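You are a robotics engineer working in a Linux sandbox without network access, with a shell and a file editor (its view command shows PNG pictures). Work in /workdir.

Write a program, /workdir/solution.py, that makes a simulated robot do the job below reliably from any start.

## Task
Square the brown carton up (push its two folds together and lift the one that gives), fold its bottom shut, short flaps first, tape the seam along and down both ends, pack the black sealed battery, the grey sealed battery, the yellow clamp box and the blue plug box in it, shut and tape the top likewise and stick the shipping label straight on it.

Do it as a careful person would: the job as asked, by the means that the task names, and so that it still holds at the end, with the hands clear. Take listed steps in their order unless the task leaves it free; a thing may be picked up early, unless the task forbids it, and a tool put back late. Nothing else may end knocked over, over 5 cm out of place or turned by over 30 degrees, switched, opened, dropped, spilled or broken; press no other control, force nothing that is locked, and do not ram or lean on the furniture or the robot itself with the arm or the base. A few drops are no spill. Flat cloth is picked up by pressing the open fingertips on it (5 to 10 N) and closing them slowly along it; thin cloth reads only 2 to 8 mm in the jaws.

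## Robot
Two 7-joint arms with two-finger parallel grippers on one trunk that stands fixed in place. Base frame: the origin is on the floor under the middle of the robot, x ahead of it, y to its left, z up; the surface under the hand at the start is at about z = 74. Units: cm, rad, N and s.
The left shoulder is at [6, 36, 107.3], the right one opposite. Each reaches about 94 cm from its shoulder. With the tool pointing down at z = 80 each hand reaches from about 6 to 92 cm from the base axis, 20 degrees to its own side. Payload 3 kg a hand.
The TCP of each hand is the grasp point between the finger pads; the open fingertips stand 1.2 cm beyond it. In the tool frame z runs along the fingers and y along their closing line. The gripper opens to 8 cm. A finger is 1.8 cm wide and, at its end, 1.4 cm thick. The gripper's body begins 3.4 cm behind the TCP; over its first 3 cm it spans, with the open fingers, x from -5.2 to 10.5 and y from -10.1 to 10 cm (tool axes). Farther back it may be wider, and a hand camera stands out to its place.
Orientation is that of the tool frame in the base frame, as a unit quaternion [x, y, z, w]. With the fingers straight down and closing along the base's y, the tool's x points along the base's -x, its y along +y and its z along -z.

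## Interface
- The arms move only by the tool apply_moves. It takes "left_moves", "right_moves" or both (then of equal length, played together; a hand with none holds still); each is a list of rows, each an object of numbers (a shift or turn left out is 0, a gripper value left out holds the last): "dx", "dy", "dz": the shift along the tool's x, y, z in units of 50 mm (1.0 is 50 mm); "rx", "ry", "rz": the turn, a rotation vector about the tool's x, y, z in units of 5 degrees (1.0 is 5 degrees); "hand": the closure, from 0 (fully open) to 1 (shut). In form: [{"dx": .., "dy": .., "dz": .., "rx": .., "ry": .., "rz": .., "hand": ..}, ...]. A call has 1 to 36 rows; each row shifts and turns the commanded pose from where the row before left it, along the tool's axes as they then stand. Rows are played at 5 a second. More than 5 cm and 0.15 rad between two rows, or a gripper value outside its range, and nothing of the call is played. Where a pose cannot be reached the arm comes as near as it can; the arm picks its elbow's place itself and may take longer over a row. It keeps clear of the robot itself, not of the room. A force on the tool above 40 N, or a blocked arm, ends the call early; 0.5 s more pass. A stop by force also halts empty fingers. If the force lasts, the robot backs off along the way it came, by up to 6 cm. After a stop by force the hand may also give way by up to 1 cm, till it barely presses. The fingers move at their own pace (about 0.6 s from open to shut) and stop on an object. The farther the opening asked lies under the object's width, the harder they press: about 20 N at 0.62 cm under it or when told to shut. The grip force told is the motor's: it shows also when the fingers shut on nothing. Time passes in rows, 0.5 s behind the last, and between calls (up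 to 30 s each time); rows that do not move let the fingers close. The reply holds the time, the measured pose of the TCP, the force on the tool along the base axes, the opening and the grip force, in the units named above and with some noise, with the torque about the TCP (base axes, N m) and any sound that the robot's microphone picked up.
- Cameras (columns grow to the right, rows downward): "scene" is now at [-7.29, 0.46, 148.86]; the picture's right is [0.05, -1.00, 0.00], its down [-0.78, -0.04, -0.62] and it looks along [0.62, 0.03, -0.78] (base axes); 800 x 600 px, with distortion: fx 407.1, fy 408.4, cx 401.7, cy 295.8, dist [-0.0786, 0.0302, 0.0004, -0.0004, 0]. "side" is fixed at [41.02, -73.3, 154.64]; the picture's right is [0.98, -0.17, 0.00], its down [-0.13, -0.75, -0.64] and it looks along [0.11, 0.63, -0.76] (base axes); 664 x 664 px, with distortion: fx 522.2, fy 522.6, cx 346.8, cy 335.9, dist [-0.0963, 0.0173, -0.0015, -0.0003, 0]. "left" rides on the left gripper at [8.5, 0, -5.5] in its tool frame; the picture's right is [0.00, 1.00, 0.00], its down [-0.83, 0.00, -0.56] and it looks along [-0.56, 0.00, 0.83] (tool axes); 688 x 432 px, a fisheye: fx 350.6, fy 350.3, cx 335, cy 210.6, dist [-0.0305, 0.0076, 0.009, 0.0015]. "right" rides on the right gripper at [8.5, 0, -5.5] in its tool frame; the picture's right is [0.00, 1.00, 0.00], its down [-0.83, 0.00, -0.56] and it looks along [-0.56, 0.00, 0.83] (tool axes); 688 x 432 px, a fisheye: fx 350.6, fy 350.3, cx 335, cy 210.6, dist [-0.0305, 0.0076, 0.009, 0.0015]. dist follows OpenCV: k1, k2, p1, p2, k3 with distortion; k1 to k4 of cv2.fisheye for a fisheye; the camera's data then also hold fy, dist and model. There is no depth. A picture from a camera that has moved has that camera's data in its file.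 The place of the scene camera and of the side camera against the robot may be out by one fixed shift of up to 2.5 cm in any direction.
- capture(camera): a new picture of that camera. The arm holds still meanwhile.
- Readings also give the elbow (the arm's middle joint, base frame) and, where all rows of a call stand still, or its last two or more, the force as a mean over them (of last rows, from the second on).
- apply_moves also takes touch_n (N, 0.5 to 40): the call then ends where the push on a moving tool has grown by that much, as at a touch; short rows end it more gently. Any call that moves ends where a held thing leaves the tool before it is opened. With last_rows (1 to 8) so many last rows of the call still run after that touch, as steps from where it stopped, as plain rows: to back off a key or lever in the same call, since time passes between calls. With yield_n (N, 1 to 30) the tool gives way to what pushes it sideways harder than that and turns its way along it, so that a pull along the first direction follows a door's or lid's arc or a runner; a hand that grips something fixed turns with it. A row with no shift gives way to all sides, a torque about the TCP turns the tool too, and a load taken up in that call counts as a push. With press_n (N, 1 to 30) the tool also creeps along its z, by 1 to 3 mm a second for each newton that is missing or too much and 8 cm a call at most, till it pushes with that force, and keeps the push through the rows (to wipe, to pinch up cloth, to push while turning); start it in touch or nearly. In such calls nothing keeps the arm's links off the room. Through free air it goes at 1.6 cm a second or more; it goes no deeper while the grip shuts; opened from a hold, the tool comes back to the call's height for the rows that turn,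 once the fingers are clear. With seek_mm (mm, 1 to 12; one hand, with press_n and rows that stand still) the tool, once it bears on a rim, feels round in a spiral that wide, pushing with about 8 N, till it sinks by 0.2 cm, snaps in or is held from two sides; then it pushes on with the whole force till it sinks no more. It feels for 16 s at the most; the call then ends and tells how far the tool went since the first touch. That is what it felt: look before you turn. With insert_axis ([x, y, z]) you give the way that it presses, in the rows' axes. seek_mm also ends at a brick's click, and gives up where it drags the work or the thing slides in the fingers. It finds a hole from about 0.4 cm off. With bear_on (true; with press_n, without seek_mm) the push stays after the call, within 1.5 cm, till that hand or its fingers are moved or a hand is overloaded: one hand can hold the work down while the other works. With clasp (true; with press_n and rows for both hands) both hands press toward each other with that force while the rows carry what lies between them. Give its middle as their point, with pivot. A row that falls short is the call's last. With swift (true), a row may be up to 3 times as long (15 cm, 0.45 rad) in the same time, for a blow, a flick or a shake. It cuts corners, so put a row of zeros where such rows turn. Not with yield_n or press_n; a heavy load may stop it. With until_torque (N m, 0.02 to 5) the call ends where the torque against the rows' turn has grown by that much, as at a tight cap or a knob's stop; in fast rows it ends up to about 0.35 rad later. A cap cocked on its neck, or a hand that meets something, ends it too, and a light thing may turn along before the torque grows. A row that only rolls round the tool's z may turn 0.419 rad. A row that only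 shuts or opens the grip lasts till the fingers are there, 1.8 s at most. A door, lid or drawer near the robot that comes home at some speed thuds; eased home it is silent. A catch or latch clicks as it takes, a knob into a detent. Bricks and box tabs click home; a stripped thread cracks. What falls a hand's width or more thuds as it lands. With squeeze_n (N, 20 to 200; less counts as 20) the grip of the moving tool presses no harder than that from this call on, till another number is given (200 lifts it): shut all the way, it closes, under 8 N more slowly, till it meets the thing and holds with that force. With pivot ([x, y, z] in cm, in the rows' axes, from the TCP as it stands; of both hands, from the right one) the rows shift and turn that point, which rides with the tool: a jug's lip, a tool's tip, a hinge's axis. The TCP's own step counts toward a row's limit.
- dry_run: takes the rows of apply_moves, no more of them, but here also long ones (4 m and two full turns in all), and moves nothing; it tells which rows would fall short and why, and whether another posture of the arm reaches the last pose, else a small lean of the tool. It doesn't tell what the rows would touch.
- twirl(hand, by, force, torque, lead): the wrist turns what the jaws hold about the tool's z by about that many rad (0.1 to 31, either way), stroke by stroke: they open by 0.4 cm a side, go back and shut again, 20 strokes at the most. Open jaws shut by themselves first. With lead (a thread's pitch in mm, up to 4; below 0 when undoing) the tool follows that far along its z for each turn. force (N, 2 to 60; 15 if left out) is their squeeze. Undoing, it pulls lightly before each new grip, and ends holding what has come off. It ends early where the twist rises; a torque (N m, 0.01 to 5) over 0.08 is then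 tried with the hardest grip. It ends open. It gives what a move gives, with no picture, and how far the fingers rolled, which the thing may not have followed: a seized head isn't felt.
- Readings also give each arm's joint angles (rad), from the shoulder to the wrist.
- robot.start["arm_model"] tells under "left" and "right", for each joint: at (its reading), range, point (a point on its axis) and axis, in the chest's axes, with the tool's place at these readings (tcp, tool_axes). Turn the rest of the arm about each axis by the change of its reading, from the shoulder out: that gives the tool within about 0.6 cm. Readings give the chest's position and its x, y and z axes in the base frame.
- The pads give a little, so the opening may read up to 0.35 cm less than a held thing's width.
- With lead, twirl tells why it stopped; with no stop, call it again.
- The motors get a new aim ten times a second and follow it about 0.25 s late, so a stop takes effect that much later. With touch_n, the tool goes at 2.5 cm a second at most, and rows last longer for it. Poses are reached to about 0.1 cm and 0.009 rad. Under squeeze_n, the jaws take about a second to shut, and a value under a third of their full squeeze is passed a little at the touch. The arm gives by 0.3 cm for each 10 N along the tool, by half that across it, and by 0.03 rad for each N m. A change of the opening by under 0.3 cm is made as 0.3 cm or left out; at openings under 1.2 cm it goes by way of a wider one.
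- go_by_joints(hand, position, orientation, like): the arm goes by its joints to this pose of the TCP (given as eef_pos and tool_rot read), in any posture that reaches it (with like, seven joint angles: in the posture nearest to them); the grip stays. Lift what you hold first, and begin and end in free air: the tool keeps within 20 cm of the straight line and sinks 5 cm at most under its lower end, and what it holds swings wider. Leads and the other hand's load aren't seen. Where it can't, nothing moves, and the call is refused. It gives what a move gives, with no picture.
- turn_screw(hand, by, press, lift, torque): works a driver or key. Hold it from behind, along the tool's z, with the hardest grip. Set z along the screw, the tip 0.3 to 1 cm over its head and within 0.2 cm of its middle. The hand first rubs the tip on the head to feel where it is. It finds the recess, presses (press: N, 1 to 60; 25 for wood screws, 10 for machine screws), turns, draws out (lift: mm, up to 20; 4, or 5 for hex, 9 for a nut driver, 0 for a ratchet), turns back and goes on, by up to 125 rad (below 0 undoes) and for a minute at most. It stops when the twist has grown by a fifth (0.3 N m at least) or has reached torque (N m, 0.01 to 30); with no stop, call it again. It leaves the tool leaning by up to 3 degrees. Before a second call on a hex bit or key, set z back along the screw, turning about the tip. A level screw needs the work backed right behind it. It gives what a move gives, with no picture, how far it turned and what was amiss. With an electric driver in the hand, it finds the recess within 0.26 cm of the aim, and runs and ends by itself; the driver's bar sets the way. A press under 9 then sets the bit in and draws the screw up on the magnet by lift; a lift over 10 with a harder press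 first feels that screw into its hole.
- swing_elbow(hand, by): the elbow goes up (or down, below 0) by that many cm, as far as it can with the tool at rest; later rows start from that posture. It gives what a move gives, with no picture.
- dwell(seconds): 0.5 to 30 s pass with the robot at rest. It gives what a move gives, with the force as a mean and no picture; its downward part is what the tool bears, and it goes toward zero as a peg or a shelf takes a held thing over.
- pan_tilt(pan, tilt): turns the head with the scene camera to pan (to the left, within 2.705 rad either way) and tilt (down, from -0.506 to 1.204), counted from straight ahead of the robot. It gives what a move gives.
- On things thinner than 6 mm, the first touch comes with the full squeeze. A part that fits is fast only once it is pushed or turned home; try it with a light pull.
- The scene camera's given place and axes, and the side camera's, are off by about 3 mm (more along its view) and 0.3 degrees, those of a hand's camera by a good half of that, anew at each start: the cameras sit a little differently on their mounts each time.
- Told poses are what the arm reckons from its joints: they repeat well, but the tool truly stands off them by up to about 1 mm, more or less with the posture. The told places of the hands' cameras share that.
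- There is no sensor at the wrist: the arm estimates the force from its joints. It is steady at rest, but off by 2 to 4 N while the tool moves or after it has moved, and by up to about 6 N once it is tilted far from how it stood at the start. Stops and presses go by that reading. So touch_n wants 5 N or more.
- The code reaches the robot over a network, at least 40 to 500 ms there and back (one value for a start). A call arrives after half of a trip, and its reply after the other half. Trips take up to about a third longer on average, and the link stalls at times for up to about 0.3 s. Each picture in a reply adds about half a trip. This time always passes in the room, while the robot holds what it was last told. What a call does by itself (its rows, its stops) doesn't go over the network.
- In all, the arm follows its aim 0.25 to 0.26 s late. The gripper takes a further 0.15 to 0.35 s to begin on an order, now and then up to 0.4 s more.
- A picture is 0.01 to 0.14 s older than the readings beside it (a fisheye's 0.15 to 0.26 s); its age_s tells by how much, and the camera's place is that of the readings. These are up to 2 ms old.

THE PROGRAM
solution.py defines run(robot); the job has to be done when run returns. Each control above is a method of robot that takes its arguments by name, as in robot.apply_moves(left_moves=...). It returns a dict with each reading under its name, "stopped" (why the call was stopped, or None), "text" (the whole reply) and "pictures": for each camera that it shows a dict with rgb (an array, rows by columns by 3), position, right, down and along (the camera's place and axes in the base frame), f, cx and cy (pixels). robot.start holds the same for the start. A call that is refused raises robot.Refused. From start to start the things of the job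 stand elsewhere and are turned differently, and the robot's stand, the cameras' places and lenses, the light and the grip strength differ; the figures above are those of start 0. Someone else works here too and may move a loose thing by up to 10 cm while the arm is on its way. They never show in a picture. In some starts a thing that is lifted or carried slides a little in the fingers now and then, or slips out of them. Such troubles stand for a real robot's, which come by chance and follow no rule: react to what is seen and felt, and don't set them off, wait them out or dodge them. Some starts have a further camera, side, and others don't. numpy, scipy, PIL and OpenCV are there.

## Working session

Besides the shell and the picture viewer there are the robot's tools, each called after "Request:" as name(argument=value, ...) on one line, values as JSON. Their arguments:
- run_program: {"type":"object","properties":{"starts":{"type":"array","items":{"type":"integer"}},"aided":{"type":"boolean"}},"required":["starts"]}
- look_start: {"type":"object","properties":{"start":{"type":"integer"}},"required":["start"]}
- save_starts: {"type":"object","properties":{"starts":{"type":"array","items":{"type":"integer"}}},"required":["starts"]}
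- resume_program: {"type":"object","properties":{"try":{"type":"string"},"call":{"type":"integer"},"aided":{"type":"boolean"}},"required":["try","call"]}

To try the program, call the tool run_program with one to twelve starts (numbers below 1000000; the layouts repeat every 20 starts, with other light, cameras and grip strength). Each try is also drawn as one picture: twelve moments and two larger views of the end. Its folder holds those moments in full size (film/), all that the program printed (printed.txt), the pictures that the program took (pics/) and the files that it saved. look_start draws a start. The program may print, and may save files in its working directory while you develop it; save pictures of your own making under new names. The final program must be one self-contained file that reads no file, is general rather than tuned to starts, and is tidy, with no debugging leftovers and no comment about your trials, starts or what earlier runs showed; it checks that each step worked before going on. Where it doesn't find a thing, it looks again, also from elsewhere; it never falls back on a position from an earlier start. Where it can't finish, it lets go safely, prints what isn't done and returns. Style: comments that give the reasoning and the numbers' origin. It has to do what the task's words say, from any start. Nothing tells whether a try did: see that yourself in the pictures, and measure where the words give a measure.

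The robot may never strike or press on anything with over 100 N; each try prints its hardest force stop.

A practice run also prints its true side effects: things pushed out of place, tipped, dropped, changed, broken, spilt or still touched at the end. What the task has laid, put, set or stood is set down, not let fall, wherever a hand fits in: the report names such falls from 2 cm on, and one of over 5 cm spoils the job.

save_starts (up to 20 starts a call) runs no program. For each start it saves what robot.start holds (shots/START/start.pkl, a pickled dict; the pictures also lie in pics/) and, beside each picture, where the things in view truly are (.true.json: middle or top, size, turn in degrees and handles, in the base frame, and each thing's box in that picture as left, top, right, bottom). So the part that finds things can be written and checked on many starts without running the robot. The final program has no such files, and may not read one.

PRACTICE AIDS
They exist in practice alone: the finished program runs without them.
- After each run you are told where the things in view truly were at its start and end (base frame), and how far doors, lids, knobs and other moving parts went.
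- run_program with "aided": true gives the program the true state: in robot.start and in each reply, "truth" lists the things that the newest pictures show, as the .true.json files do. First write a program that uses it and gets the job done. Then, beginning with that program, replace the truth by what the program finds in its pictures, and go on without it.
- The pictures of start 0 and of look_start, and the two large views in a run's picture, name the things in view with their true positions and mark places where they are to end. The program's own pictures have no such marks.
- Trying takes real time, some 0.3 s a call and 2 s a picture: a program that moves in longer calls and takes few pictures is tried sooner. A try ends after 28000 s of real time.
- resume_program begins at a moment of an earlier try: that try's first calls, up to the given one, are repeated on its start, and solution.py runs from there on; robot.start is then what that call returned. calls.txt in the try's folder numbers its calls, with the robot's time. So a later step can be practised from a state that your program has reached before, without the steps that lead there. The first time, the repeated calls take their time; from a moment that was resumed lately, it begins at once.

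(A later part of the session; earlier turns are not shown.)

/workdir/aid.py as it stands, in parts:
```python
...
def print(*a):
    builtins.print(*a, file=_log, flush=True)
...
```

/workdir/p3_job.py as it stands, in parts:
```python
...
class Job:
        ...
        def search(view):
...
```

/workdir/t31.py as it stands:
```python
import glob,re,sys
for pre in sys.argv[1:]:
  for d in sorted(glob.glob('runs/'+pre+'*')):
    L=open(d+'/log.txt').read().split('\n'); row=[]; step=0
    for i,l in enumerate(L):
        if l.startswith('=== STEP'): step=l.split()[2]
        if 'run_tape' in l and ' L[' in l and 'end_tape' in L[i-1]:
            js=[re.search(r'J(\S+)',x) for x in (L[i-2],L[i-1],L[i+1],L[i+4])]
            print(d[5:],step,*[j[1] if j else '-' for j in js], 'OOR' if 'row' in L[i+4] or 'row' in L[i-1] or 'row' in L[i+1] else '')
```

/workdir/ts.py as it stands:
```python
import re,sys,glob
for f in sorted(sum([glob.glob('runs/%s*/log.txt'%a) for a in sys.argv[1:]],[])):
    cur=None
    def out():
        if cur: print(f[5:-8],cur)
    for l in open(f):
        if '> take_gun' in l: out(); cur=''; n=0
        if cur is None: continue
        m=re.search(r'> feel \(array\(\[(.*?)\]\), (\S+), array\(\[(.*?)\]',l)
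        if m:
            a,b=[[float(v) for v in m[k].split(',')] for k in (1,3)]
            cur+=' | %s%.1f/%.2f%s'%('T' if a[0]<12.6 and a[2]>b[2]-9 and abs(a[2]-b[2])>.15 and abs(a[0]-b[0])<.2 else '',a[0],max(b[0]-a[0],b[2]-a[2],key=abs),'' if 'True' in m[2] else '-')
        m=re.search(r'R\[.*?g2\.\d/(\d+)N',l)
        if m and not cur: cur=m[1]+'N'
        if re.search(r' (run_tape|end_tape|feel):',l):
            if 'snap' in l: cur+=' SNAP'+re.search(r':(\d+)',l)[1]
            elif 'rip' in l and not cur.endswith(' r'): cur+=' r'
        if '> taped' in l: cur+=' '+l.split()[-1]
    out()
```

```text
truly, at the end (base frame, cm): brown carton middle [51.5, 15.5, 79.2], turned 0.0 degrees; black sealed battery middle [46.3, 4.3, 77.6], turned -89.0 degrees; brown carton inside top [51.4, 6.8, 74.8], turned 0.0 degrees; grey sealed battery middle [52.7, 4.5, 77.2], turned -91.0 degrees; yellow clamp box middle [60.8, 3.9, 76.7], turned 89.0 degrees; blue plug box middle [41.9, 4.3, 77.0], turned 91.0 degrees; shipping label middle [52.8, 2.6, 84.5], turned -91.0 degrees; red tape gun middle [40.2, -41.4, 76.9], turned 35.0 degrees; label feeder middle [63.7, -36.4, 77.7], turned -86.0 degrees; brown carton front top flap middle [51.4, 11.2, 84.3], turned to 90.2 degrees (shut 90.0, open 0.0); brown carton left top flap middle [43.7, 7.0, 83.9], turned to 89.9 degrees (shut 90.0, open 0.0)
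truly, parts that move: brown carton back top flap turns from 90 (shut) to 0 (open) degrees: 0 at the start, -71.2 to 90.3 on the way, 90.1 at the end; brown carton right top flap turns from 90 (shut) to 0 (open) degrees: -0 at the start, -0 to 115 on the way, 89.9 at the end; brown carton front top flap turns from 90 (shut) to 0 (open) degrees: 0 at the start, -0.8 to 90.3 on the way, 90.2 at the end; brown carton left top flap turns from 90 (shut) to 0 (open) degrees: 0 at the start, 0 to 113.7 on the way, 89.9 at the end; brown carton back wall turns from 90 (shut) to 0 (open) degrees: 178 at the start, 45 to 178 on the way, 91.4 at the end; brown carton right wall turns from 90 (shut) to 0 (open) degrees: 2 at the start, 2 to 135 on the way, 88.6 at the end; brown carton left wall turns from 90 (shut) to 0 (open) degrees: 2 at the start, 2 to 135 on the way, 88.6 at the end; brown carton left bottom flap turns from 90 (shut) to 0 (open) degrees: 0 at the start, 0 to 114.6 on the way, 89.7 at the end

start 204: the program ran to its end; ended at 987 s after 444 calls; force stops 0; side effects: none; picture: runs/133_start204/film.png
truly, at the start (base frame, cm): brown carton middle [53.6, 3.1, 74.2], turned -123.0 degrees; black sealed battery middle [34.7, 24.1, 76.9], turned 66.0 degrees; brown carton inside top [49.9, 5.5, 82.8], turned -123.0 degrees; grey sealed battery middle [55.6, 27.8, 76.9], turned 121.0 degrees; yellow clamp box middle [40.6, 38.6, 76.0], turned 85.0 degrees; blue plug box middle [68.1, 30.8, 76.2], turned 101.0 degrees; shipping label middle [65.6, -29.2, 81.5], turned -90.0 degrees; brown carton back top flap middle [52.4, -16.3, 75.2], turned to 0.0 degrees (shut 90.0, open 0.0); brown carton back wall middle [44.5, -11.2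, 75.2], turned to 178.0 degrees (shut 90.0, open 0.0); brown carton right top flap middle [50.1, -19.0, 74.5], turned to -0.0 degrees (shut 90.0, open 0.0); brown carton right wall middle [42.6, -14.2, 74.5], turned to 2.0 degrees (shut 90.0, open 0.0); brown carton front top flap middle [61.5, -2.0, 74.2], turned to 0.0 degrees (shut 90.0, open 0.0); brown carton left top flap middle [63.1, 1.2, 74.9], turned to 0.0 degrees (shut 90.0, open 0.0); brown carton left wall middle [55.5, 6.0, 74.9], turned to 2.0 degrees (shut 90.0, open 0.0); brown carton back bottom flap middle [36.6, -6.2, 75.2], turned to 0.0 degrees (shut 90.0, open 0.0); brown carton right bottom flap middle [35.0, -9.3, 74.5], turned to -0.0 degrees (shut 90.0, open 0.0)
truly, at the end (base frame, cm): brown carton middle [51.6, 15.4, 79.2], turned -1.0 degrees; black sealed battery middle [46.3, 4.3, 77.6], turned 90.0 degrees; brown carton inside top [51.5, 6.7, 74.8], turned -1.0 degrees; grey sealed battery middle [52.8, 4.1, 77.2], turned 89.0 degrees; yellow clamp box middle [60.9, 3.5, 76.7], turned 89.0 degrees; blue plug box middle [41.9, 4.0, 77.0], turned 90.0 degrees; shipping label middle [51.8, 2.5, 84.5], turned -90.0 degrees; red tape gun middle [44.4, -41.7, 76.9], turned 34.0 degrees; brown carton front top flap middle [51.5, 11.1, 84.3], turned to 90.2 degrees (shut 90.0, open 0.0); label feeder middle [68.2, -29.2, 77.7], turned -90.0 degrees; brown carton left top flap middle [43.7, 6.9, 83.9], turned to 89.9 degrees (shut 90.0, open 0.0)
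truly, parts that move: brown carton back top flap turns from 90 (shut) to 0 (open) degrees: 0 at the start, -71.3 to 90.3 on the way, 90.1 at the end; brown carton back wall turns from 90 (shut) to 0 (open) degrees: 178 at the start, 45.1 to 178 on the way, 90.9 at the end; brown carton right top flap turns from 90 (shut) to 0 (open) degrees: -0 at the start, -0.1 to 115.4 on the way, 89.9 at the end; brown carton right wall turns from 90 (shut) to 0 (open) degrees: 2 at the start, 2 to 134.9 on the way, 89.1 at the end; brown carton front top flap turns from 90 (shut) to 0 (open) degrees: 0 at the start, -0.3 to 90.3 on the way, 90.2 at the end; brown carton left top flap turns from 90 (shut) to 0 (open) degrees: 0 at the start, -0.3 to 113.7 on the way, 89.9 at the end; brown carton left wall turns from 90 (shut) to 0 (open) degrees: 2 at the start, 2 to 134.9 on the way, 89.1 at the end; brown carton back bottom flap turns from 90 (shut) to 0 (open) degrees: 0 at the start, -63.6 to 90.3 on the way, 90 at the end

start 205: the program ran to its end; ended at 947 s after 437 calls; force stops 0; side effects: none; picture: runs/133_start205/film.png
truly, at the start (base frame, cm): brown carton middle [49.0, 13.3, 74.2], turned -86.0 degrees; black sealed battery middle [53.5, 33.4, 76.9], turned 175.0 degrees; brown carton inside top [44.5, 13.0, 82.8], turned -86.0 degrees; grey sealed battery middle [73.4, 32.6, 76.9], turned -49.0 degrees; yellow clamp box middle [46.4, 51.3, 76.0], turned 40.0 degrees; blue plug box middle [70.5, 16.9, 76.2], turned -33.0 degrees; shipping label middle [70.5, -25.0, 81.5], turned -90.0 degrees; brown carton back wall middle [50.1, -3.6, 75.2], turned to 178.0 degrees (shut 90.0, open 0.0); brown carton back bottom flap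 middle [40.7, -4.2, 75.2], turned to 0.0 degrees (shut 90.0, open 0.0); brown carton right wall middle [50.3, -7.2, 74.5], turned to 2.0 degrees (shut 90.0, open 0.0); brown carton right bottom flap middle [41.4, -7.7, 74.5], turned to -0.0 degrees (shut 90.0, open 0.0); brown carton back top flap middle [59.5, -3.0, 75.2], turned to 0.0 degrees (shut 90.0, open 0.0); brown carton right top flap middle [59.3, -6.5, 74.5], turned to -0.0 degrees (shut 90.0, open 0.0); brown carton left wall middle [48.8, 16.8, 74.9], turned to 2.0 degrees (shut 90.0, open 0.0); brown carton left bottom flap middle [39.8, 16.2, 74.9], turned to 0.0 degrees (shut 90.0, open 0.0); brown carton left top flap middle [57.7, 17.4, 74.9], turned to 0.0 degrees (shut 90.0, open 0.0)
truly, at the end (base frame, cm): brown carton middle [51.7, 15.6, 79.2], turned 0.0 degrees; black sealed battery middle [46.7, 4.2, 77.6], turned 91.0 degrees; brown carton inside top [51.7, 6.9, 74.8], turned 0.0 degrees; grey sealed battery middle [53.4, 4.4, 77.2], turned -90.0 degrees; yellow clamp box middle [61.4, 4.0, 76.7], turned -89.0 degrees; blue plug box middle [42.3, 4.2, 77.0], turned -89.0 degrees; shipping label middle [51.4, 2.6, 84.5], turned -90.0 degrees; red tape gun middle [49.3, -30.9, 76.9], turned 34.0 degrees; brown carton front top flap middle [51.7, 11.2, 84.3], turned to 90.2 degrees (shut 90.0, open 0.0); brown carton left top flap middle [44.0, 7.0, 83.9], turned to 89.9 degrees (shut 90.0, open 0.0)
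truly, parts that move: brown carton back wall turns from 90 (shut) to 0 (open) degrees: 178 at the start, 46.2 to 178 on the way, 91.4 at the end; brown carton back bottom flap turns from 90 (shut) to 0 (open) degrees: 0 at the start, -63.4 to 90.3 on the way, 90 at the end; brown carton right wall turns from 90 (shut) to 0 (open) degrees: 2 at the start, 2 to 133.8 on the way, 88.6 at the end; brown carton right bottom flap turns from 90 (shut) to 0 (open) degrees: -0 at the start, -0 to 115.3 on the way, 89.7 at the end; brown carton back top flap turns from 90 (shut) to 0 (open) degrees: 0 at the start, -71.4 to 90.3 on the way, 90.1 at the end; brown carton right top flap turns from 90 (shut) to 0 (open) degrees: -0 at the start, -0 to 114.7 on the way, 89.9 at the end; brown carton left wall turns from 90 (shut) to 0 (open) degrees: 2 at the start, 2 to 133.8 on the way, 88.6 at the end; brown carton left bottom flap turns from 90 (shut) to 0 (open) degrees: 0 at the start, 0 to 115.5 on the way, 89.7 at the end

start 206: the program ran to its end; ended at 1024 s after 450 calls; force stops 0; side effects: none; picture: runs/133_start206/film.png
truly, at the start (base frame, cm): black sealed battery middle [41.8, 24.7, 76.9], turned -150.0 degrees; brown carton inside top [62.5, 0.5, 82.8], turned -169.0 degrees; grey sealed battery middle [49.1, 36.1, 76.9], turned 26.0 degrees; yellow clamp box middle [71.0, 17.2, 76.0], turned -66.0 degrees; blue plug box middle [64.8, 41.3, 76.2], turned 56.0 degrees; shipping label middle [70.5, -35.0, 81.5], turned -90.0 degrees; brown carton left top flap middle [68.4, -12.1, 74.9], turned to 0.0 degrees (shut 90.0, open 0.0); brown carton front top flap middle [65.1, -13.2, 74.2], turned to 0.0 degrees (shut 90.0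, open 0.0); brown carton back bottom flap middle [44.9, 2.2, 75.2], turned to 0.0 degrees (shut 90.0, open 0.0); brown carton left wall middle [66.8, -3.3, 74.9], turned to 2.0 degrees (shut 90.0, open 0.0); brown carton right bottom flap middle [41.5, 1.1, 74.5], turned to -0.0 degrees (shut 90.0, open 0.0); brown carton back top flap middle [48.4, -16.3, 75.2], turned to 0.0 degrees (shut 90.0, open 0.0); brown carton front bottom flap middle [61.6, 5.3, 74.2], turned to 0.0 degrees (shut 90.0, open 0.0); brown carton back wall middle [46.6, -7.1, 75.2], turned to 178.0 degrees (shut 90.0, open 0.0); brown carton left bottom flap middle [65.1, 5.6, 74.9], turned to 0.0 degrees (shut 90.0, open 0.0); label feeder middle [73.1, -35.0, 77.7], turned -90.0 degrees
truly, at the end (base frame, cm): brown carton middle [52.0, 15.5, 79.2], turned 1.0 degrees; black sealed battery middle [47.0, 4.0, 77.6], turned 91.0 degrees; brown carton inside top [52.1, 6.8, 74.8], turned 1.0 degrees; grey sealed battery middle [53.5, 4.2, 77.2], turned -90.0 degrees; yellow clamp box middle [61.4, 4.1, 76.7], turned -90.0 degrees; blue plug box middle [42.5, 4.1, 77.0], turned 91.0 degrees; shipping label middle [51.7, 2.7, 84.5], turned -90.0 degrees; red tape gun middle [49.6, -41.0, 76.9], turned 35.0 degrees; brown carton front top flap middle [52.1, 11.2, 84.3], turned to 90.2 degrees (shut 90.0, open 0.0); brown carton left top flap middle [44.4, 6.8, 83.9], turned to 89.9 degrees (shut 90.0, open 0.0)
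truly, parts that move: brown carton left top flap turns from 90 (shut) to 0 (open) degrees: 0 at the start, 0 to 113.7 on the way, 89.9 at the end; brown carton front top flap turns from 90 (shut) to 0 (open) degrees: 0 at the start, -1.5 to 90.3 on the way, 90.2 at the end; brown carton back bottom flap turns from 90 (shut) to 0 (open) degrees: 0 at the start, -63.5 to 90.3 on the way, 90 at the end; brown carton left wall turns from 90 (shut) to 0 (open) degrees: 2 at the start, 2 to 134.3 on the way, 89.3 at the end; brown carton right bottom flap turns from 90 (shut) to 0 (open) degrees: -0 at the start, -0 to 115.6 on the way, 89.7 at the end; brown carton back top flap turns from 90 (shut) to 0 (open) degrees: 0 at the start, -71.5 to 90.3 on the way, 90.1 at the end; brown carton front bottom flap turns from 90 (shut) to 0 (open) degrees: 0 at the start, -0.2 to 90.3 on the way, 90 at the end; brown carton back wall turns from 90 (shut) to 0 (open) degrees: 178 at the start, 45.7 to 178 on the way, 90.7 at the end

start 207: the program ran to its end; ended at 928 s after 428 calls; force stops 0; side effects: none; picture: runs/133_start207/film.png
truly, at the start (base frame, cm): brown carton middle [36.7, 10.8, 74.2], turned -91.0 degrees; black sealed battery middle [37.2, 28.5, 76.9], turned 174.0 degrees; brown carton inside top [32.2, 10.8, 82.8], turned -91.0 degrees; grey sealed battery middle [62.3, 24.0, 76.9], turned 141.0 degrees; yellow clamp box middle [60.2, -8.7, 76.0], turned 127.0 degrees; blue plug box middle [49.2, 41.7, 76.2], turned -10.0 degrees; shipping label middle [61.0, -37.5, 81.5], turned -94.0 degrees; carton leaflet middle [81.3, -0.5, 87.3], turned -97.0 degrees; brown carton back top flap middle [45.8, -6.3, 75.2], turned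 to 0.0 degrees (shut 90.0, open 0.0); brown carton right top flap middle [45.4, -9.9, 74.5], turned to -0.0 degrees (shut 90.0, open 0.0); label feeder middle [63.6, -37.7, 77.7], turned -94.0 degrees; brown carton left top flap middle [45.7, 14.2, 74.9], turned to 0.0 degrees (shut 90.0, open 0.0); brown carton back wall middle [36.5, -6.2, 75.2], turned to 178.0 degrees (shut 90.0, open 0.0); brown carton right wall middle [36.4, -9.7, 74.5], turned to 2.0 degrees (shut 90.0, open 0.0); brown carton front top flap middle [46.1, 10.6, 74.2], turned to 0.0 degrees (shut 90.0, open 0.0); brown carton left wall middle [36.8, 14.3, 74.9], turned to 2.0 degrees (shut 90.0, open 0.0)
truly, at the end (base frame, cm): brown carton middle [50.9, 15.5, 79.2], turned 0.0 degrees; black sealed battery middle [45.8, 4.4, 77.6], turned 90.0 degrees; brown carton inside top [50.8, 6.8, 74.8], turned 0.0 degrees; grey sealed battery middle [52.4, 4.5, 77.2], turned 90.0 degrees; yellow clamp box middle [60.5, 4.3, 76.7], turned 90.0 degrees; blue plug box middle [41.4, 4.3, 77.0], turned -90.0 degrees; shipping label middle [51.3, 2.8, 84.5], turned -89.0 degrees; red tape gun middle [39.5, -45.5, 76.9], turned 32.0 degrees; label feeder middle [63.6, -37.7, 77.7], turned -94.0 degrees; brown carton front top flap middle [50.9, 11.2, 84.3], turned to 90.2 degrees (shut 90.0, open 0.0); brown carton left top flap middle [43.1, 6.9, 83.9], turned to 89.9 degrees (shut 90.0, open 0.0)
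truly, parts that move: brown carton back top flap turns from 90 (shut) to 0 (open) degrees: 0 at the start, -71.4 to 90.3 on the way, 90.1 at the end; brown carton right top flap turns from 90 (shut) to 0 (open) degrees: -0 at the start, -0 to 114.2 on the way, 89.9 at the end; brown carton left top flap turns from 90 (shut) to 0 (open) degrees: 0 at the start, -0.5 to 113.4 on the way, 89.9 at the end; brown carton back wall turns from 90 (shut) to 0 (open) degrees: 178 at the start, 45.5 to 178 on the way, 91.1 at the end; brown carton right wall turns from 90 (shut) to 0 (open) degrees: 2 at the start, 2 to 134.5 on the way, 88.9 at the end; brown carton front top flap turns from 90 (shut) to 0 (open) degrees: 0 at the start, -0.7 to 90.3 on the way, 90.2 at the end; brown carton left wall turns from 90 (shut) to 0 (open) degrees: 2 at the start, 2 to 134.5 on the way, 88.9 at the end; brown carton left bottom flap turns from 90 (shut) to 0 (open) degrees: 0 at the start, 0 to 114.2 on the way, 89.7 at the end

start 208: the program ran to its end; ended at 949 s after 441 calls; force stops 0; side effects: none; picture: runs/133_start208/film.png
truly, at the start (base frame, cm): black sealed battery middle [48.1, 28.0, 76.9], turned 173.0 degrees; brown carton inside top [65.8, 16.6, 82.8], turned -162.0 degrees; grey sealed battery middle [83.5, 40.0, 76.9], turned 170.0 degrees; yellow clamp box middle [64.0, 36.5, 76.0], turned -4.0 degrees; blue plug box middle [46.2, 44.4, 76.2], turned 9.0 degrees; shipping label middle [77.0, -22.1, 81.5], turned -92.0 degrees; brown carton back top flap middle [53.9, -1.8, 75.2], turned to 0.0 degrees (shut 90.0, open 0.0); brown carton right top flap middle [50.5, -2.5, 74.5], turned to -0.0 degrees (shut 90.0, open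 0.0); brown carton back wall middle [51.0, 7.1, 75.2], turned to 178.0 degrees (shut 90.0, open 0.0); brown carton right wall middle [47.7, 6.0, 74.5], turned to 2.0 degrees (shut 90.0, open 0.0); brown carton front top flap middle [70.1, 3.5, 74.2], turned to 0.0 degrees (shut 90.0, open 0.0); brown carton left top flap middle [73.3, 4.9, 74.9], turned to 0.0 degrees (shut 90.0, open 0.0); brown carton back bottom flap middle [48.1, 16.0, 75.2], turned to 0.0 degrees (shut 90.0, open 0.0); brown carton right bottom flap middle [44.9, 14.6, 74.5], turned to -0.0 degrees (shut 90.0, open 0.0); brown carton left wall middle [70.5, 13.5, 74.9], turned to 2.0 degrees (shut 90.0, open 0.0); brown carton front bottom flap middle [64.2, 21.3, 74.2], turned to 0.0 degrees (shut 90.0, open 0.0)
truly, at the end (base frame, cm): brown carton middle [52.2, 15.5, 79.2], turned 0.0 degrees; black sealed battery middle [46.9, 3.9, 77.6], turned 90.0 degrees; grey sealed battery middle [53.3, 4.1, 77.2], turned 90.0 degrees; yellow clamp box middle [61.3, 3.7, 76.7], turned -90.0 degrees; blue plug box middle [42.5, 3.8, 77.0], turned -90.0 degrees; shipping label middle [52.8, 2.5, 84.5], turned -89.0 degrees; red tape gun middle [59.2, -41.0, 76.9], turned 11.0 degrees; brown carton front top flap middle [52.2, 11.2, 84.3], turned to 90.2 degrees (shut 90.0, open 0.0); brown carton left top flap middle [44.4, 6.8, 83.9], turned to 89.9 degrees (shut 90.0, open 0.0)
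truly, parts that move: brown carton back top flap turns from 90 (shut) to 0 (open) degrees: 0 at the start, -71.6 to 90.3 on the way, 90.1 at the end; brown carton right top flap turns from 90 (shut) to 0 (open) degrees: -0 at the start, -0.1 to 113.8 on the way, 89.9 at the end; brown carton back wall turns from 90 (shut) to 0 (open) degrees: 178 at the start, 45.6 to 178 on the way, 90.2 at the end; brown carton right wall turns from 90 (shut) to 0 (open) degrees: 2 at the start, 2 to 134.4 on the way, 89.8 at the end; brown carton front top flap turns from 90 (shut) to 0 (open) degrees: 0 at the start, -0.2 to 90.3 on the way, 90.2 at the end; brown carton left top flap turns from 90 (shut) to 0 (open) degrees: 0 at the start, 0 to 113.7 on the way, 89.9 at the end; brown carton back bottom flap turns from 90 (shut) to 0 (open) degrees: 0 at the start, -63.4 to 90.3 on the way, 90 at the end; brown carton right bottom flap turns from 90 (shut) to 0 (open) degrees: -0 at the start, -0 to 115.6 on the way, 89.7 at the end

start 209: the program ran to its end; ended at 1073 s after 471 calls; force stops 0; side effects: none; picture: runs/133_start209/film.png
truly, at the start (base frame, cm): brown carton middle [44.5, 19.1, 74.2], turned -46.0 degrees; black sealed battery middle [51.8, 37.5, 76.9], turned 144.0 degrees; brown carton inside top [41.3, 16.0, 82.8], turned -46.0 degrees; grey sealed battery middle [60.7, 40.3, 76.9], turned -100.0 degrees; yellow clamp box middle [55.1, 53.7, 76.0], turned 160.0 degrees; blue plug box middle [36.1, 44.1, 76.2], turned -127.0 degrees; shipping label middle [62.4, -23.1, 81.5], turned -90.0 degrees; brown carton back bottom flap middle [49.6, 0.3, 75.2], turned to 0.0 degrees (shut 90.0, open 0.0); brown carton right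 bottom flap middle [52.3, -1.9, 74.5], turned to -0.0 degrees (shut 90.0, open 0.0); brown carton back wall middle [56.3, 6.8, 75.2], turned to 178.0 degrees (shut 90.0, open 0.0); brown carton back top flap middle [63.1, 13.3, 75.2], turned to 0.0 degrees (shut 90.0, open 0.0); brown carton left top flap middle [48.6, 27.8, 74.9], turned to 0.0 degrees (shut 90.0, open 0.0); label feeder middle [64.9, -23.1, 77.7], turned -90.0 degrees; brown carton front bottom flap middle [37.8, 12.6, 74.2], turned to 0.0 degrees (shut 90.0, open 0.0); brown carton front top flap middle [51.3, 25.6, 74.2], turned to 0.0 degrees (shut 90.0, open 0.0); carton leaflet middle [85.6, -4.2, 87.3], turned -84.0 degrees
truly, at the end (base frame, cm): brown carton middle [51.8, 16.5, 79.2], turned 0.0 degrees; black sealed battery middle [46.6, 5.2, 77.6], turned 91.0 degrees; brown carton inside top [51.8, 7.9, 74.8], turned 0.0 degrees; grey sealed battery middle [53.0, 5.2, 77.2], turned -90.0 degrees; yellow clamp box middle [61.0, 4.9, 76.7], turned 90.0 degrees; blue plug box middle [42.2, 5.2, 77.0], turned -89.0 degrees; shipping label middle [52.1, 3.9, 84.5], turned -90.0 degrees; red tape gun middle [40.1, -33.7, 76.9], turned 32.0 degrees; brown carton front top flap middle [51.8, 12.2, 84.3], turned to 90.2 degrees (shut 90.0, open 0.0); brown carton left top flap middle [44.0, 7.9, 83.9], turned to 89.9 degrees (shut 90.0, open 0.0); label feeder middle [64.9, -23.1, 77.7], turned -90.0 degrees
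truly, parts that move: brown carton back bottom flap turns from 90 (shut) to 0 (open) degrees: 0 at the start, -63.2 to 90.3 on the way, 90 at the end; brown carton right bottom flap turns from 90 (shut) to 0 (open) degrees: -0 at the start, -0.1 to 116.3 on the way, 89.7 at the end; brown carton back wall turns from 90 (shut) to 0 (open) degrees: 178 at the start, 45.2 to 178 on the way, 91 at the end; brown carton back top flap turns from 90 (shut) to 0 (open) degrees: 0 at the start, -71.3 to 90.3 on the way, 90 at the end; brown carton left top flap turns from 90 (shut) to 0 (open) degrees: 0 at the start, 0 to 113.6 on the way, 89.9 at the end; brown carton front bottom flap turns from 90 (shut) to 0 (open) degrees: 0 at the start, -0.2 to 90.3 on the way, 90 at the end; brown carton front top flap turns from 90 (shut) to 0 (open) degrees: 0 at the start, -0.2 to 90.3 on the way, 90.2 at the end; brown carton left wall turns from 90 (shut) to 0 (open) degrees: 2 at the start, 2 to 134.8 on the way, 89 at the end

start 210: the program ran to its end; ended at 1098 s after 490 calls; force stops 0; side effects: none; picture: runs/133_start210/film.png
truly, at the start (base frame, cm): brown carton middle [54.7, -9.1, 74.2], turned -102.0 degrees; black sealed battery middle [80.1, -1.5, 76.9], turned -48.0 degrees; brown carton inside top [50.3, -8.2, 82.8], turned -102.0 degrees; grey sealed battery middle [52.9, 14.6, 76.9], turned 143.0 degrees; yellow clamp box middle [45.4, 30.9, 76.0], turned 62.0 degrees; blue plug box middle [58.5, 35.5, 76.2], turned 30.0 degrees; shipping label middle [77.0, -44.8, 81.5], turned -89.0 degrees; brown carton back top flap middle [60.4, -27.7, 75.2], turned to 0.0 degrees (shut 90.0, open 0.0); brown carton front top flap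 middle [63.9, -11.0, 74.2], turned to 0.0 degrees (shut 90.0, open 0.0); brown carton left top flap middle [64.2, -7.5, 74.9], turned to 0.0 degrees (shut 90.0, open 0.0); brown carton back wall middle [51.3, -25.8, 75.2], turned to 178.0 degrees (shut 90.0, open 0.0); brown carton left wall middle [55.4, -5.7, 74.9], turned to 2.0 degrees (shut 90.0, open 0.0); brown carton back bottom flap middle [42.1, -23.9, 75.2], turned to 0.0 degrees (shut 90.0, open 0.0); label feeder middle [79.6, -44.8, 77.7], turned -89.0 degrees; brown carton front bottom flap middle [45.5, -7.2, 74.2], turned to 0.0 degrees (shut 90.0, open 0.0); brown carton left bottom flap middle [46.6, -3.9, 74.9], turned to 0.0 degrees (shut 90.0, open 0.0)
truly, at the end (base frame, cm): brown carton middle [51.8, 15.4, 79.2], turned 0.0 degrees; black sealed battery middle [46.5, 4.2, 77.6], turned -90.0 degrees; brown carton inside top [51.8, 6.7, 74.8], turned 0.0 degrees; grey sealed battery middle [53.0, 4.2, 77.2], turned 90.0 degrees; yellow clamp box middle [60.9, 3.8, 76.7], turned 90.0 degrees; blue plug box middle [42.1, 4.1, 77.0], turned -90.0 degrees; shipping label middle [52.5, 2.6, 84.5], turned -90.0 degrees; red tape gun middle [55.2, -53.0, 76.9], turned 31.0 degrees; brown carton front top flap middle [51.8, 11.1, 84.3], turned to 90.2 degrees (shut 90.0, open 0.0); brown carton left top flap middle [44.0, 6.8, 83.9], turned to 89.9 degrees (shut 90.0, open 0.0)
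truly, parts that move: brown carton back top flap turns from 90 (shut) to 0 (open) degrees: 0 at the start, -71.6 to 90.3 on the way, 90.1 at the end; brown carton front top flap turns from 90 (shut) to 0 (open) degrees: 0 at the start, -0.5 to 90.3 on the way, 90.2 at the end; brown carton left top flap turns from 90 (shut) to 0 (open) degrees: 0 at the start, -0.3 to 113.7 on the way, 89.9 at the end; brown carton back wall turns from 90 (shut) to 0 (open) degrees: 178 at the start, 45.6 to 178 on the way, 90.5 at the end; brown carton left wall turns from 90 (shut) to 0 (open) degrees: 2 at the start, 2 to 134.4 on the way, 89.5 at the end; brown carton back bottom flap turns from 90 (shut) to 0 (open) degrees: 0 at the start, -63.4 to 90.3 on the way, 90 at the end; brown carton front bottom flap turns from 90 (shut) to 0 (open) degrees: 0 at the start, -0.4 to 90.3 on the way, 90 at the end; brown carton left bottom flap turns from 90 (shut) to 0 (open) degrees: 0 at the start, 0 to 113.9 on the way, 89.7 at the end

start 211: the program ran to its end; ended at 932 s after 436 calls; force stops 0; side effects: none; picture: runs/133_start211/film.png
truly, at the start (base frame, cm): brown carton middle [43.7, 6.8, 74.2], turned -93.0 degrees; black sealed battery middle [67.1, 30.3, 76.9], turned 137.0 degrees; brown carton inside top [39.2, 7.0, 82.8], turned -93.0 degrees; grey sealed battery middle [50.6, 23.6, 76.9], turned -164.0 degrees; yellow clamp box middle [66.5, 14.9, 76.0], turned -17.0 degrees; blue plug box middle [42.3, 37.5, 76.2], turned 81.0 degrees; shipping label middle [62.0, -25.7, 81.5], turned -76.0 degrees; brown carton back wall middle [42.9, -10.2, 75.2], turned to 178.0 degrees (shut 90.0, open 0.0); brown carton back bottom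 flap middle [33.6, -9.8, 75.2], turned to 0.0 degrees (shut 90.0, open 0.0); brown carton right wall middle [42.8, -13.7, 74.5], turned to 2.0 degrees (shut 90.0, open 0.0); brown carton back top flap middle [52.3, -10.6, 75.2], turned to 0.0 degrees (shut 90.0, open 0.0); brown carton right bottom flap middle [33.8, -13.3, 74.5], turned to -0.0 degrees (shut 90.0, open 0.0); brown carton left wall middle [43.9, 10.3, 74.9], turned to 2.0 degrees (shut 90.0, open 0.0); brown carton front bottom flap middle [34.3, 7.2, 74.2], turned to 0.0 degrees (shut 90.0, open 0.0); brown carton left bottom flap middle [34.9, 10.7, 74.9], turned to 0.0 degrees (shut 90.0, open 0.0); brown carton right top flap middle [51.8, -14.1, 74.5], turned to -0.0 degrees (shut 90.0, open 0.0)
truly, at the end (base frame, cm): brown carton middle [52.2, 15.9, 79.2], turned 0.0 degrees; black sealed battery middle [46.9, 4.8, 77.6], turned 90.0 degrees; brown carton inside top [52.1, 7.3, 74.8], turned 0.0 degrees; grey sealed battery middle [53.6, 4.8, 77.2], turned 90.0 degrees; yellow clamp box middle [61.7, 4.5, 76.7], turned -90.0 degrees; blue plug box middle [42.5, 4.8, 77.0], turned 90.0 degrees; shipping label middle [52.5, 3.1, 84.5], turned -90.0 degrees; red tape gun middle [39.6, -35.4, 76.9], turned 35.0 degrees; brown carton front top flap middle [52.1, 11.6, 84.3], turned to 90.2 degrees (shut 90.0, open 0.0); label feeder middle [64.5, -25.1, 77.7], turned -76.0 degrees; brown carton left top flap middle [44.3, 7.3, 83.9], turned to 89.9 degrees (shut 90.0, open 0.0)
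truly, parts that move: brown carton back wall turns from 90 (shut) to 0 (open) degrees: 178 at the start, 45.7 to 178 on the way, 90.3 at the end; brown carton back bottom flap turns from 90 (shut) to 0 (open) degrees: 0 at the start, -63 to 90.3 on the way, 90 at the end; brown carton right wall turns from 90 (shut) to 0 (open) degrees: 2 at the start, 2 to 134.3 on the way, 89.7 at the end; brown carton back top flap turns from 90 (shut) to 0 (open) degrees: 0 at the start, -70.9 to 90.3 on the way, 90.1 at the end; brown carton right bottom flap turns from 90 (shut) to 0 (open) degrees: -0 at the start, -0 to 115.1 on the way, 89.7 at the end; brown carton left wall turns from 90 (shut) to 0 (open) degrees: 2 at the start, 2 to 134.3 on the way, 89.7 at the end; brown carton front bottom flap turns from 90 (shut) to 0 (open) degrees: 0 at the start, -1.4 to 90.3 on the way, 90 at the end; brown carton left bottom flap turns from 90 (shut) to 0 (open) degrees: 0 at the start, 0 to 113.3 on the way, 89.7 at the end
```

```bash
cd /workdir && ./ls_ 133 170; python3 ts.py 133 | cut -c1-200 | head -40
```

```text
## 133_start200 0
## 133_start201 0
## 133_start202 0
 354.4 start_tape:1000 R[43.2,-35.8,84.8] F[2,-2,1] g0.0 !! row 10 (right hand): the held thing left the tool
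TROUBLE Trouble('stopped in row 10 (right hand): the held thing left the tool; the commanded pose is now the measured one') ['run_tape:1050', 'start_tape:1000', 'go:1355'
## 133_start203 0
## 133_start204 0
 > find_item ('blue plug box', (65.6, 26.4, 89.2 deg), (8.0, 4.5, 4.5), '[65.7, 26.6, 76.2] 90.0 t0')
 > still_there (False, 'blue plug box', (65.6, 26.4, 89.2 deg), (8.0, 4.5, 4.5), '[65.7, 26.6, 76.2] 90.0 t0')
## 133_start205 0
 49.4 carry:340 L[58.6,44.6,88.0] F[-0,2,0] g1.4 thud !! row 6 (left hand): the held thing left the tool
 > find_item ('black sealed battery', (56.7, 40.2, 0.2 deg), (9.7, 4.3, 5.2), '[56.2, 40.0, 76.9] 180.0 t0')
 652.8 pick:326 L[73.7,32.3,86.6] F[-1,2,-1] g0.0 !! row 4 (left hand): the held thing left the tool
## 133_start206 0
 > find_item ('blue plug box', (70.8, 35.0, 59.5 deg), (8.0, 4.5, 4.5), '[70.9, 34.7, 76.2] 59.0 t0')
 > still_there (False, 'blue plug box', (70.8, 35.0, 59.5 deg), (8.0, 4.5, 4.5), '[70.9, 34.7, 76.2] 59.0 t0')
## 133_start207 0
## 133_start208 0
## 133_start209 0
 669.9 carry:340 L[57.0,54.8,100.5] F[2,-0,-2] g0.0 thud !! row 5 (left hand): the held thing left the tool
 > find_item ('black sealed battery', (57.1, 55.1, 2.8 deg), (9.7, 4.3, 5.2), '[57.1, 54.9, 76.9] -179.0 t0')
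 732.7 carry:340 L[67.7,48.7,101.0] F[0,-0,-1] g0.0 thud !! row 7 (left hand): the held thing left the tool
 > find_item ('grey sealed battery', (68.9, 52.1, -91.8 deg), (9.7, 2.5, 5.2), '[69.0, 52.0, 76.9] -90.0 t0')
## 133_start210 0
 > still_there (False, 'yellow clamp box', (50.4, 32.6, 58.2 deg), (8.5, 5.0, 4.0), '[50.4, 32.8, 76.0] 58.0 t0')
 112.2 set_down:353 L[75.0,29.0,81.7] F[1,1,0] g3.1 !! row 10 (left hand): the held thing left the tool
 396.9 start_tape:1000 R[53.5,-55.9,85.6] F[1,-1,-0] g0.0 !! row 11 (right hand): the held thing left the tool
TROUBLE Trouble('stopped in row 11 (right hand): the held thing left the tool; the commanded pose is now the measured one') ['run_tape:1050', 'start_tape:1000', 'go:1355'
## 133_start211 0
133_start200 20N | 13.6/0.23 | 13.0/0.57 r | 12.0/0.13 r | -12.5/-0.31- r SNAP1096 True
133_start200 19N | 13.6/0.23 r | 13.0/0.64 r | T11.9/0.27 r | -12.5/-0.45- SNAP1086 SNAP1096 True
133_start201 44N | 13.4/0.21 | 13.0/0.56 | T11.8/0.33 r | -12.7/-0.51 r SNAP1090 True
133_start201 44N | 13.3/0.47 r | 12.7/0.87 r | T11.9/0.19 r | -13.1/-0.32 SNAP1086 SNAP1090 True
133_start202 39N
133_start202 40N | 13.5/0.25 | 13.1/0.57 r | T11.8/0.24 r | -12.7/-0.53- r SNAP1090 True
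133_start202 39N | 13.5/0.39 r | 13.1/0.70 r | T12.0/0.32 r | -13.0/-0.34 SNAP1086 SNAP1090 True
133_start203 26N | 13.3/0.29 | 12.4/0.59 r | T11.7/0.30 r | -12.8/-0.33- r SNAP1096 True
133_start203 26N | 13.4/0.22 r | 12.8/0.53 r | T11.8/0.26 r | -12.7/-0.35- SNAP1086 SNAP1090 True
133_start204 28N | 13.4/0.30 | 13.0/0.62 r | T11.8/0.21 r | -12.7/-0.61- r SNAP1090 True
133_start204 29N | 13.3/0.54 r | 12.4/0.80- r | T11.9/0.28 r | -13.3/-0.49 SNAP1086 r SNAP1090 True
133_start205 32N | 13.3/0.26 | 12.9/0.59 r | T11.7/0.22 r | -12.8/-0.56- r SNAP1090 True
133_start205 32N | 13.4/0.36 r | 13.0/0.67 r | T11.9/0.31 r | -12.9/-0.41 SNAP1086 SNAP1090 True
133_start206 39N | 13.3/0.38 | 12.9/0.70 r | T11.8/0.35 r | -13.2/-0.43 r SNAP1090 True
133_start206 38N | 13.3/0.37 r | 12.9/0.70 r | T11.8/0.37 r | -13.1/-0.51 SNAP1086 r SNAP1090 True
133_start207 44N | 13.4/0.35 | 13.0/0.66 r | T11.9/0.25 r | -12.8/-0.38 r SNAP1090 True
133_start207 44N r | 13.6/0.30 | 13.0/0.76 r | T12.0/0.25 r | -12.7/-0.55 SNAP1086 SNAP1090 True
133_start208 30N | 13.0/0.52 | 12.4/0.86 r | T11.6/0.20 r | -12.9/-0.48 r SNAP1096 True
133_start208 30N | 13.2/0.36 r | 12.8/0.69 r | T11.6/0.18 r | -13.5/-0.38 SNAP1086 r SNAP1090 True
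133_start209 22N | 13.4/0.32 | 12.8/0.70 r | T11.8/0.30 r | T-12.7/-0.38- r SNAP1096 True
133_start209 22N | 13.5/0.23 r | 12.6/0.47- r | T11.8/0.28 r | -12.7/-0.43- SNAP1086 SNAP1096 True
133_start210 28N
133_start210 28N | 13.2/0.28 | 12.6/0.58 r | T11.6/0.24 r | -12.9/-0.46- r SNAP1090 True
133_start210 28N r | 13.1/0.46 | 12.2/0.76- r | T11.6/0.28 r | -13.7/-0.35 SNAP1086 r SNAP1096 True
133_start211 30N | 13.6/0.38 | 12.8/0.77 r | T12.1/0.20 r | -12.7/-0.44 r SNAP1096 True
133_start211 30N | 13.8/0.36 r | 13.0/0.66 r | T12.3/0.25 r | -12.2/-0.59 SNAP1086 SNAP1090 True
```

```bash
cd /workdir && cat > t36.py <<'E'
import sys,glob,re
for d in sorted(glob.glob('runs/'+sys.argv[1]+'*')):
    L=open(d+'/log.txt').read().split('\n')
    out=[]
    last=None
    for i,l in enumerate(L):
        if '> see_box' in l:
            m=re.search(r"\(\(([-\d.]+), ([-\d.]+), ([-\d.]+) deg\), array\(\[(.*?)\]\), '(.*)'",l)
            if not m: continue
            t=re.search(r'B\[([-\d.]+),([-\d.]+),[-\d.]+\]/(-?\d+)',m[5])
            prev=[x for x in L[max(0,i-8):i] if 'hold_shut' in x]
            fit=[x for x in L[max(0,i-2):i] if 'refine' in x]
            if prev and t:
                yaw=(int(t[3])+90)%180-90
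                out.append('est %s,%s,%s was %s | err %.1f,%.1f yawT %d fl %s %s'%(m[1],m[2],m[3],last,float(m[1])-float(t[1]),float(m[2])-float(t[2]),yaw,m[4].replace(' ',''),fit[-1][-8:] if fit else ''))
            last=(m[1],m[2],m[3])
    print(d[5:]); [print('  ',o) for o in out]
E
python3 t36.py 133; python3 t31.py 133 | cut -c1-200 | head -30
```

```text
133_start200
   est 51.5,7.4,0.2 was ('51.6', '7.3', '0.7') | err -0.4,0.1 yawT 1 fl 87.,87.,90.,90. fit 0.80
   est 51.8,7.2,-0.2 was ('51.9', '7.3', '-0.5') | err 0.1,0.0 yawT 0 fl 90.,89.,90.,90. fit 0.75
133_start201
   est 51.4,7.5,1.5 was ('51.2', '7.2', '-0.2') | err 0.0,0.3 yawT 0 fl 90.,90.,90.,90. fit 0.66
   est 51.0,7.3,0.5 was ('50.9', '7.2', '0.0') | err 0.2,0.2 yawT 0 fl 90.,89.,90.,90. fit 0.65
133_start202
   est 52.0,7.4,0.1 was ('51.7', '7.3', '-0.0') | err 0.0,0.3 yawT 0 fl 90.,90.,90.,90. fit 0.66
   est 51.3,8.0,-2.5 was ('51.0', '7.9', '-2.6') | err 0.1,0.2 yawT -2 fl 90.,91.,90.,90. fit 0.72
   est 52.2,7.4,-0.9 was ('52.1', '7.6', '-0.9') | err 0.0,0.0 yawT 0 fl 90.,89.,90.,90. fit 0.63
133_start203
   est 52.4,7.4,0.9 was ('52.1', '7.3', '0.6') | err 0.0,0.2 yawT 1 fl 90.,90.,90.,90. fit 0.72
   est 52.2,7.0,-0.1 was ('52.0', '7.0', '-0.1') | err 0.4,0.1 yawT 0 fl 90.,88.,90.,90. fit 0.75
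133_start204
   est 52.2,7.5,1.4 was ('52.1', '7.5', '1.2') | err -0.1,0.3 yawT 1 fl 90.,90.,90.,90. fit 0.73
   est 52.0,6.9,0.2 was ('52.0', '6.9', '0.4') | err 0.1,0.1 yawT 0 fl 90.,89.,90.,90. fit 0.75
133_start205
   est 52.0,7.0,-0.8 was ('51.9', '7.0', '-0.8') | err 0.1,-0.1 yawT 0 fl 90.,90.,90.,90. fit 0.68
   est 51.9,6.7,-0.3 was ('52.0', '6.8', '-0.1') | err 0.3,-0.2 yawT 0 fl 90.,87.,90.,90. fit 0.70
133_start206
   est 52.4,7.5,0.9 was ('52.1', '7.3', '0.6') | err 0.1,0.4 yawT 0 fl 88.,88.,90.,90. fit 0.75
   est 52.3,7.1,0.8 was ('52.1', '7.1', '0.6') | err 0.3,0.2 yawT 0 fl 90.,90.,90.,90. fit 0.72
133_start207
   est 50.4,7.7,0.9 was ('50.2', '7.5', '0.4') | err 0.0,0.4 yawT 0 fl 90.,88.,90.,90. fit 0.71
   est 51.0,7.1,0.0 was ('50.9', '7.1', '0.1') | err 0.2,0.2 yawT 0 fl 90.,88.,90.,90. fit 0.71
133_start208
   est 52.1,7.4,1.7 was ('51.8', '7.0', '0.0') | err 0.3,0.3 yawT 0 fl 89.,90.,90.,90. fit 0.63
133_start209
   est 52.2,8.3,-0.4 was ('51.9', '8.2', '-0.1') | err 0.0,0.2 yawT 0 fl 89.,90.,90.,90. fit 0.77
   est 52.2,7.9,-0.1 was ('52.1', '7.9', '-0.2') | err 0.3,0.0 yawT 0 fl 90.,92.,90.,90. fit 0.75
133_start210
   est 52.3,7.7,-0.8 was ('51.9', '7.5', '-1.3') | err 0.2,0.2 yawT -1 fl 90.,90.,90.,90. fit 0.72
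   est 51.5,8.3,-3.9 was ('51.2', '8.1', '-4.6') | err 0.2,0.2 yawT -4 fl 90.,92.,90.,90. fit 0.77
   est 52.3,6.9,0.2 was ('52.1', '6.8', '0.3') | err 0.3,0.1 yawT 0 fl 90.,93.,90.,90. fit 0.72
133_start211
   est 51.9,7.7,0.0 was ('52.0', '7.8', '0.0') | err -0.2,0.5 yawT -1 fl 90.,89.,90.,90. fit 0.75
   est 52.2,7.6,0.1 was ('52.2', '7.7', '0.2') | err -0.3,0.2 yawT 0 fl 90.,88.,90.,90. fit 0.72
133_start200 4 [0.0,-0.5,0.7,2.9,2.1,1.3,0.1] [-0.2,-0.6,0.9,2.9,1.4,1.0,0.1] [-0.4,-0.5,1.0,2.8,1.2,0.8,-0.1] [-1.0,0.3,0.5,2.3,0.1,1.0,-1.4] 
133_start200 8 [-0.3,-0.2,1.1,2.8,2.1,1.3,-0.3] [-0.3,-0.8,1.0,2.9,1.5,1.1,0.1] [-0.6,-0.6,1.2,2.8,1.4,1.0,-0.1] [-1.3,0.4,0.8,2.3,-0.0,1.0,-1.3] 
133_start201 4 [-1.4,0.6,2.2,2.8,1.8,0.6,-0.1] [-1.9,0.5,2.6,2.9,0.7,0.4,0.6] [-2.0,0.3,2.5,2.9,0.5,0.4,0.5] [-2.1,0.4,1.9,2.8,-0.1,0.8,-1.1] 
133_start201 8 [-1.1,0.5,1.8,2.8,2.0,0.8,-0.4] [-1.9,0.5,2.6,3.0,0.7,0.4,0.6] [-2.0,0.4,2.5,2.9,0.5,0.4,0.5] [-2.1,0.4,1.8,2.8,-0.1,0.8,-1.0] 
133_start202 4 [0.5,-0.4,0.4,2.8,2.1,1.1,0.0] [0.3,-0.5,0.5,2.9,1.3,0.7,0.3] [0.2,-0.3,0.5,2.8,1.1,0.5,0.2] [-0.1,0.0,0.0,2.6,0.4,0.9,-1.3] 
133_start202 8 [0.3,-0.1,0.4,2.8,2.1,1.2,-0.2] [0.2,-0.4,0.5,2.9,1.2,0.7,0.3] [0.1,-0.3,0.5,2.8,1.0,0.6,0.1] [-0.2,-0.0,0.1,2.6,0.4,0.9,-1.3] 
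133_start203 4 [0.9,-0.4,-0.1,2.8,1.9,1.0,-0.1] [0.6,-0.4,0.1,2.9,1.1,0.6,0.2] [0.5,-0.2,0.0,2.8,0.9,0.5,0.1] [0.2,-0.1,-0.5,2.7,0.3,0.9,-1.5] 
133_start203 8 [0.7,-0.1,0.0,2.8,2.1,1.2,-0.3] [0.5,-0.4,0.2,2.9,1.1,0.6,0.2] [0.4,-0.3,0.1,2.8,0.9,0.5,0.1] [0.1,-0.1,-0.4,2.7,0.3,0.9,-1.5] 
133_start204 4 [0.5,-0.4,0.3,2.9,1.9,1.2,-0.0] [0.3,-0.4,0.4,2.9,1.2,0.7,0.2] [0.2,-0.3,0.4,2.8,1.0,0.6,0.0] [-0.2,0.0,-0.1,2.5,0.3,1.0,-1.5] 
133_start204 8 [0.4,-0.1,0.3,2.9,2.1,1.2,-0.3] [0.3,-0.4,0.4,2.9,1.2,0.7,0.2] [0.2,-0.3,0.4,2.8,1.0,0.6,0.1] [-0.2,0.0,-0.1,2.5,0.3,1.0,-1.5] 
133_start205 4 [0.0,-0.5,0.7,2.9,2.1,1.3,0.1] [-0.2,-0.6,0.9,2.9,1.4,1.0,0.2] [-0.4,-0.5,1.0,2.8,1.2,0.8,0.0] [-0.7,0.1,0.7,2.5,0.3,0.9,-1.2] 
133_start205 8 [-0.2,-0.2,0.9,2.9,2.1,1.3,-0.2] [-0.3,-0.7,1.0,2.9,1.4,1.1,0.2] [-0.5,-0.5,1.1,2.8,1.3,0.9,-0.0] [-0.9,0.2,0.9,2.5,0.3,0.9,-1.2] 
133_start206 4 [0.1,-0.5,0.6,2.9,2.0,1.3,0.1] [-0.1,-0.5,0.8,2.8,1.3,0.9,0.1] [-0.3,-0.3,0.8,2.8,1.1,0.7,-0.0] [-0.7,0.2,0.4,2.4,0.2,1.0,-1.4] 
133_start206 8 [-0.1,-0.1,0.8,2.8,2.0,1.3,-0.2] [-0.2,-0.6,0.9,2.8,1.4,1.0,0.1] [-0.5,-0.4,1.0,2.8,1.2,0.8,-0.1] [-0.9,0.2,0.7,2.4,0.2,1.0,-1.3] 
133_start207 4 [0.7,-0.4,0.1,2.9,2.0,1.0,0.0] [0.5,-0.4,0.2,2.9,1.1,0.6,0.3] [0.4,-0.3,0.2,2.8,0.9,0.5,0.2] [-0.0,-0.0,-0.5,2.6,0.2,1.0,-1.5] 
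133_start207 8 [0.6,-0.1,0.1,2.9,2.1,1.1,-0.2] [0.5,-0.4,0.3,2.9,1.1,0.7,0.3] [0.4,-0.3,0.2,2.8,0.9,0.5,0.2] [-0.0,-0.0,-0.4,2.6,0.2,1.0,-1.5] 
133_start208 4 [-1.4,0.7,2.2,2.8,1.8,0.6,-0.2] [-1.9,0.5,2.6,2.9,0.7,0.4,0.5] [-2.0,0.3,2.5,2.8,0.5,0.4,0.3] [-2.5,-0.5,2.1,2.1,0.9,1.2,-1.4] 
133_start208 8 [-1.0,0.7,1.7,2.8,1.9,0.6,-0.5] [-1.9,0.5,2.5,2.9,0.6,0.4,0.6] [-1.9,0.3,2.4,2.8,0.5,0.4,0.4] [-2.4,-0.6,2.1,2.1,0.9,1.2,-1.4] 
133_start209 4 [-0.1,-0.5,0.8,2.9,2.1,1.3,0.1] [-0.3,-0.7,1.0,2.8,1.5,1.1,0.1] [-0.6,-0.6,1.2,2.8,1.3,0.9,-0.1] [-0.9,-0.2,0.8,2.7,0.6,0.9,-1.5] 
133_start209 8 [-1.2,0.2,1.9,2.8,2.0,1.0,-0.4] [-1.9,0.5,2.6,2.9,0.8,0.4,0.5] [-1.9,0.3,2.5,2.9,0.5,0.4,0.4] [-2.1,0.4,1.9,2.8,-0.1,0.8,-1.0] 
133_start210 4 [0.4,-0.4,0.5,2.8,2.2,1.1,-0.0] [0.2,-0.5,0.6,2.9,1.3,0.7,0.3] [0.1,-0.3,0.6,2.8,1.1,0.5,0.1] [-0.4,0.4,-0.0,2.0,0.2,1.1,-1.5] 
133_start210 8 [-1.1,0.4,1.8,2.8,2.0,0.8,-0.5] [-1.9,0.5,2.6,2.9,0.7,0.4,0.5] [-2.0,0.3,2.5,2.9,0.5,0.4,0.4] [-2.7,-0.7,2.1,2.0,0.8,1.4,-1.9] 
133_start211 4 [-1.4,0.6,2.2,2.8,1.9,0.6,-0.1] [-1.9,0.5,2.6,2.9,0.7,0.4,0.6] [-2.0,0.3,2.5,2.9,0.5,0.4,0.5] [-2.1,0.4,1.8,2.7,-0.1,0.9,-1.1] 
133_start211 8 [-1.4,0.1,2.2,2.8,2.0,1.1,-0.3] [-1.9,0.5,2.6,2.9,0.7,0.4,0.5] [-2.0,0.3,2.5,2.9,0.5,0.4,0.4] [-2.1,0.4,1.9,2.7,-0.1,0.9,-1.1] 
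```

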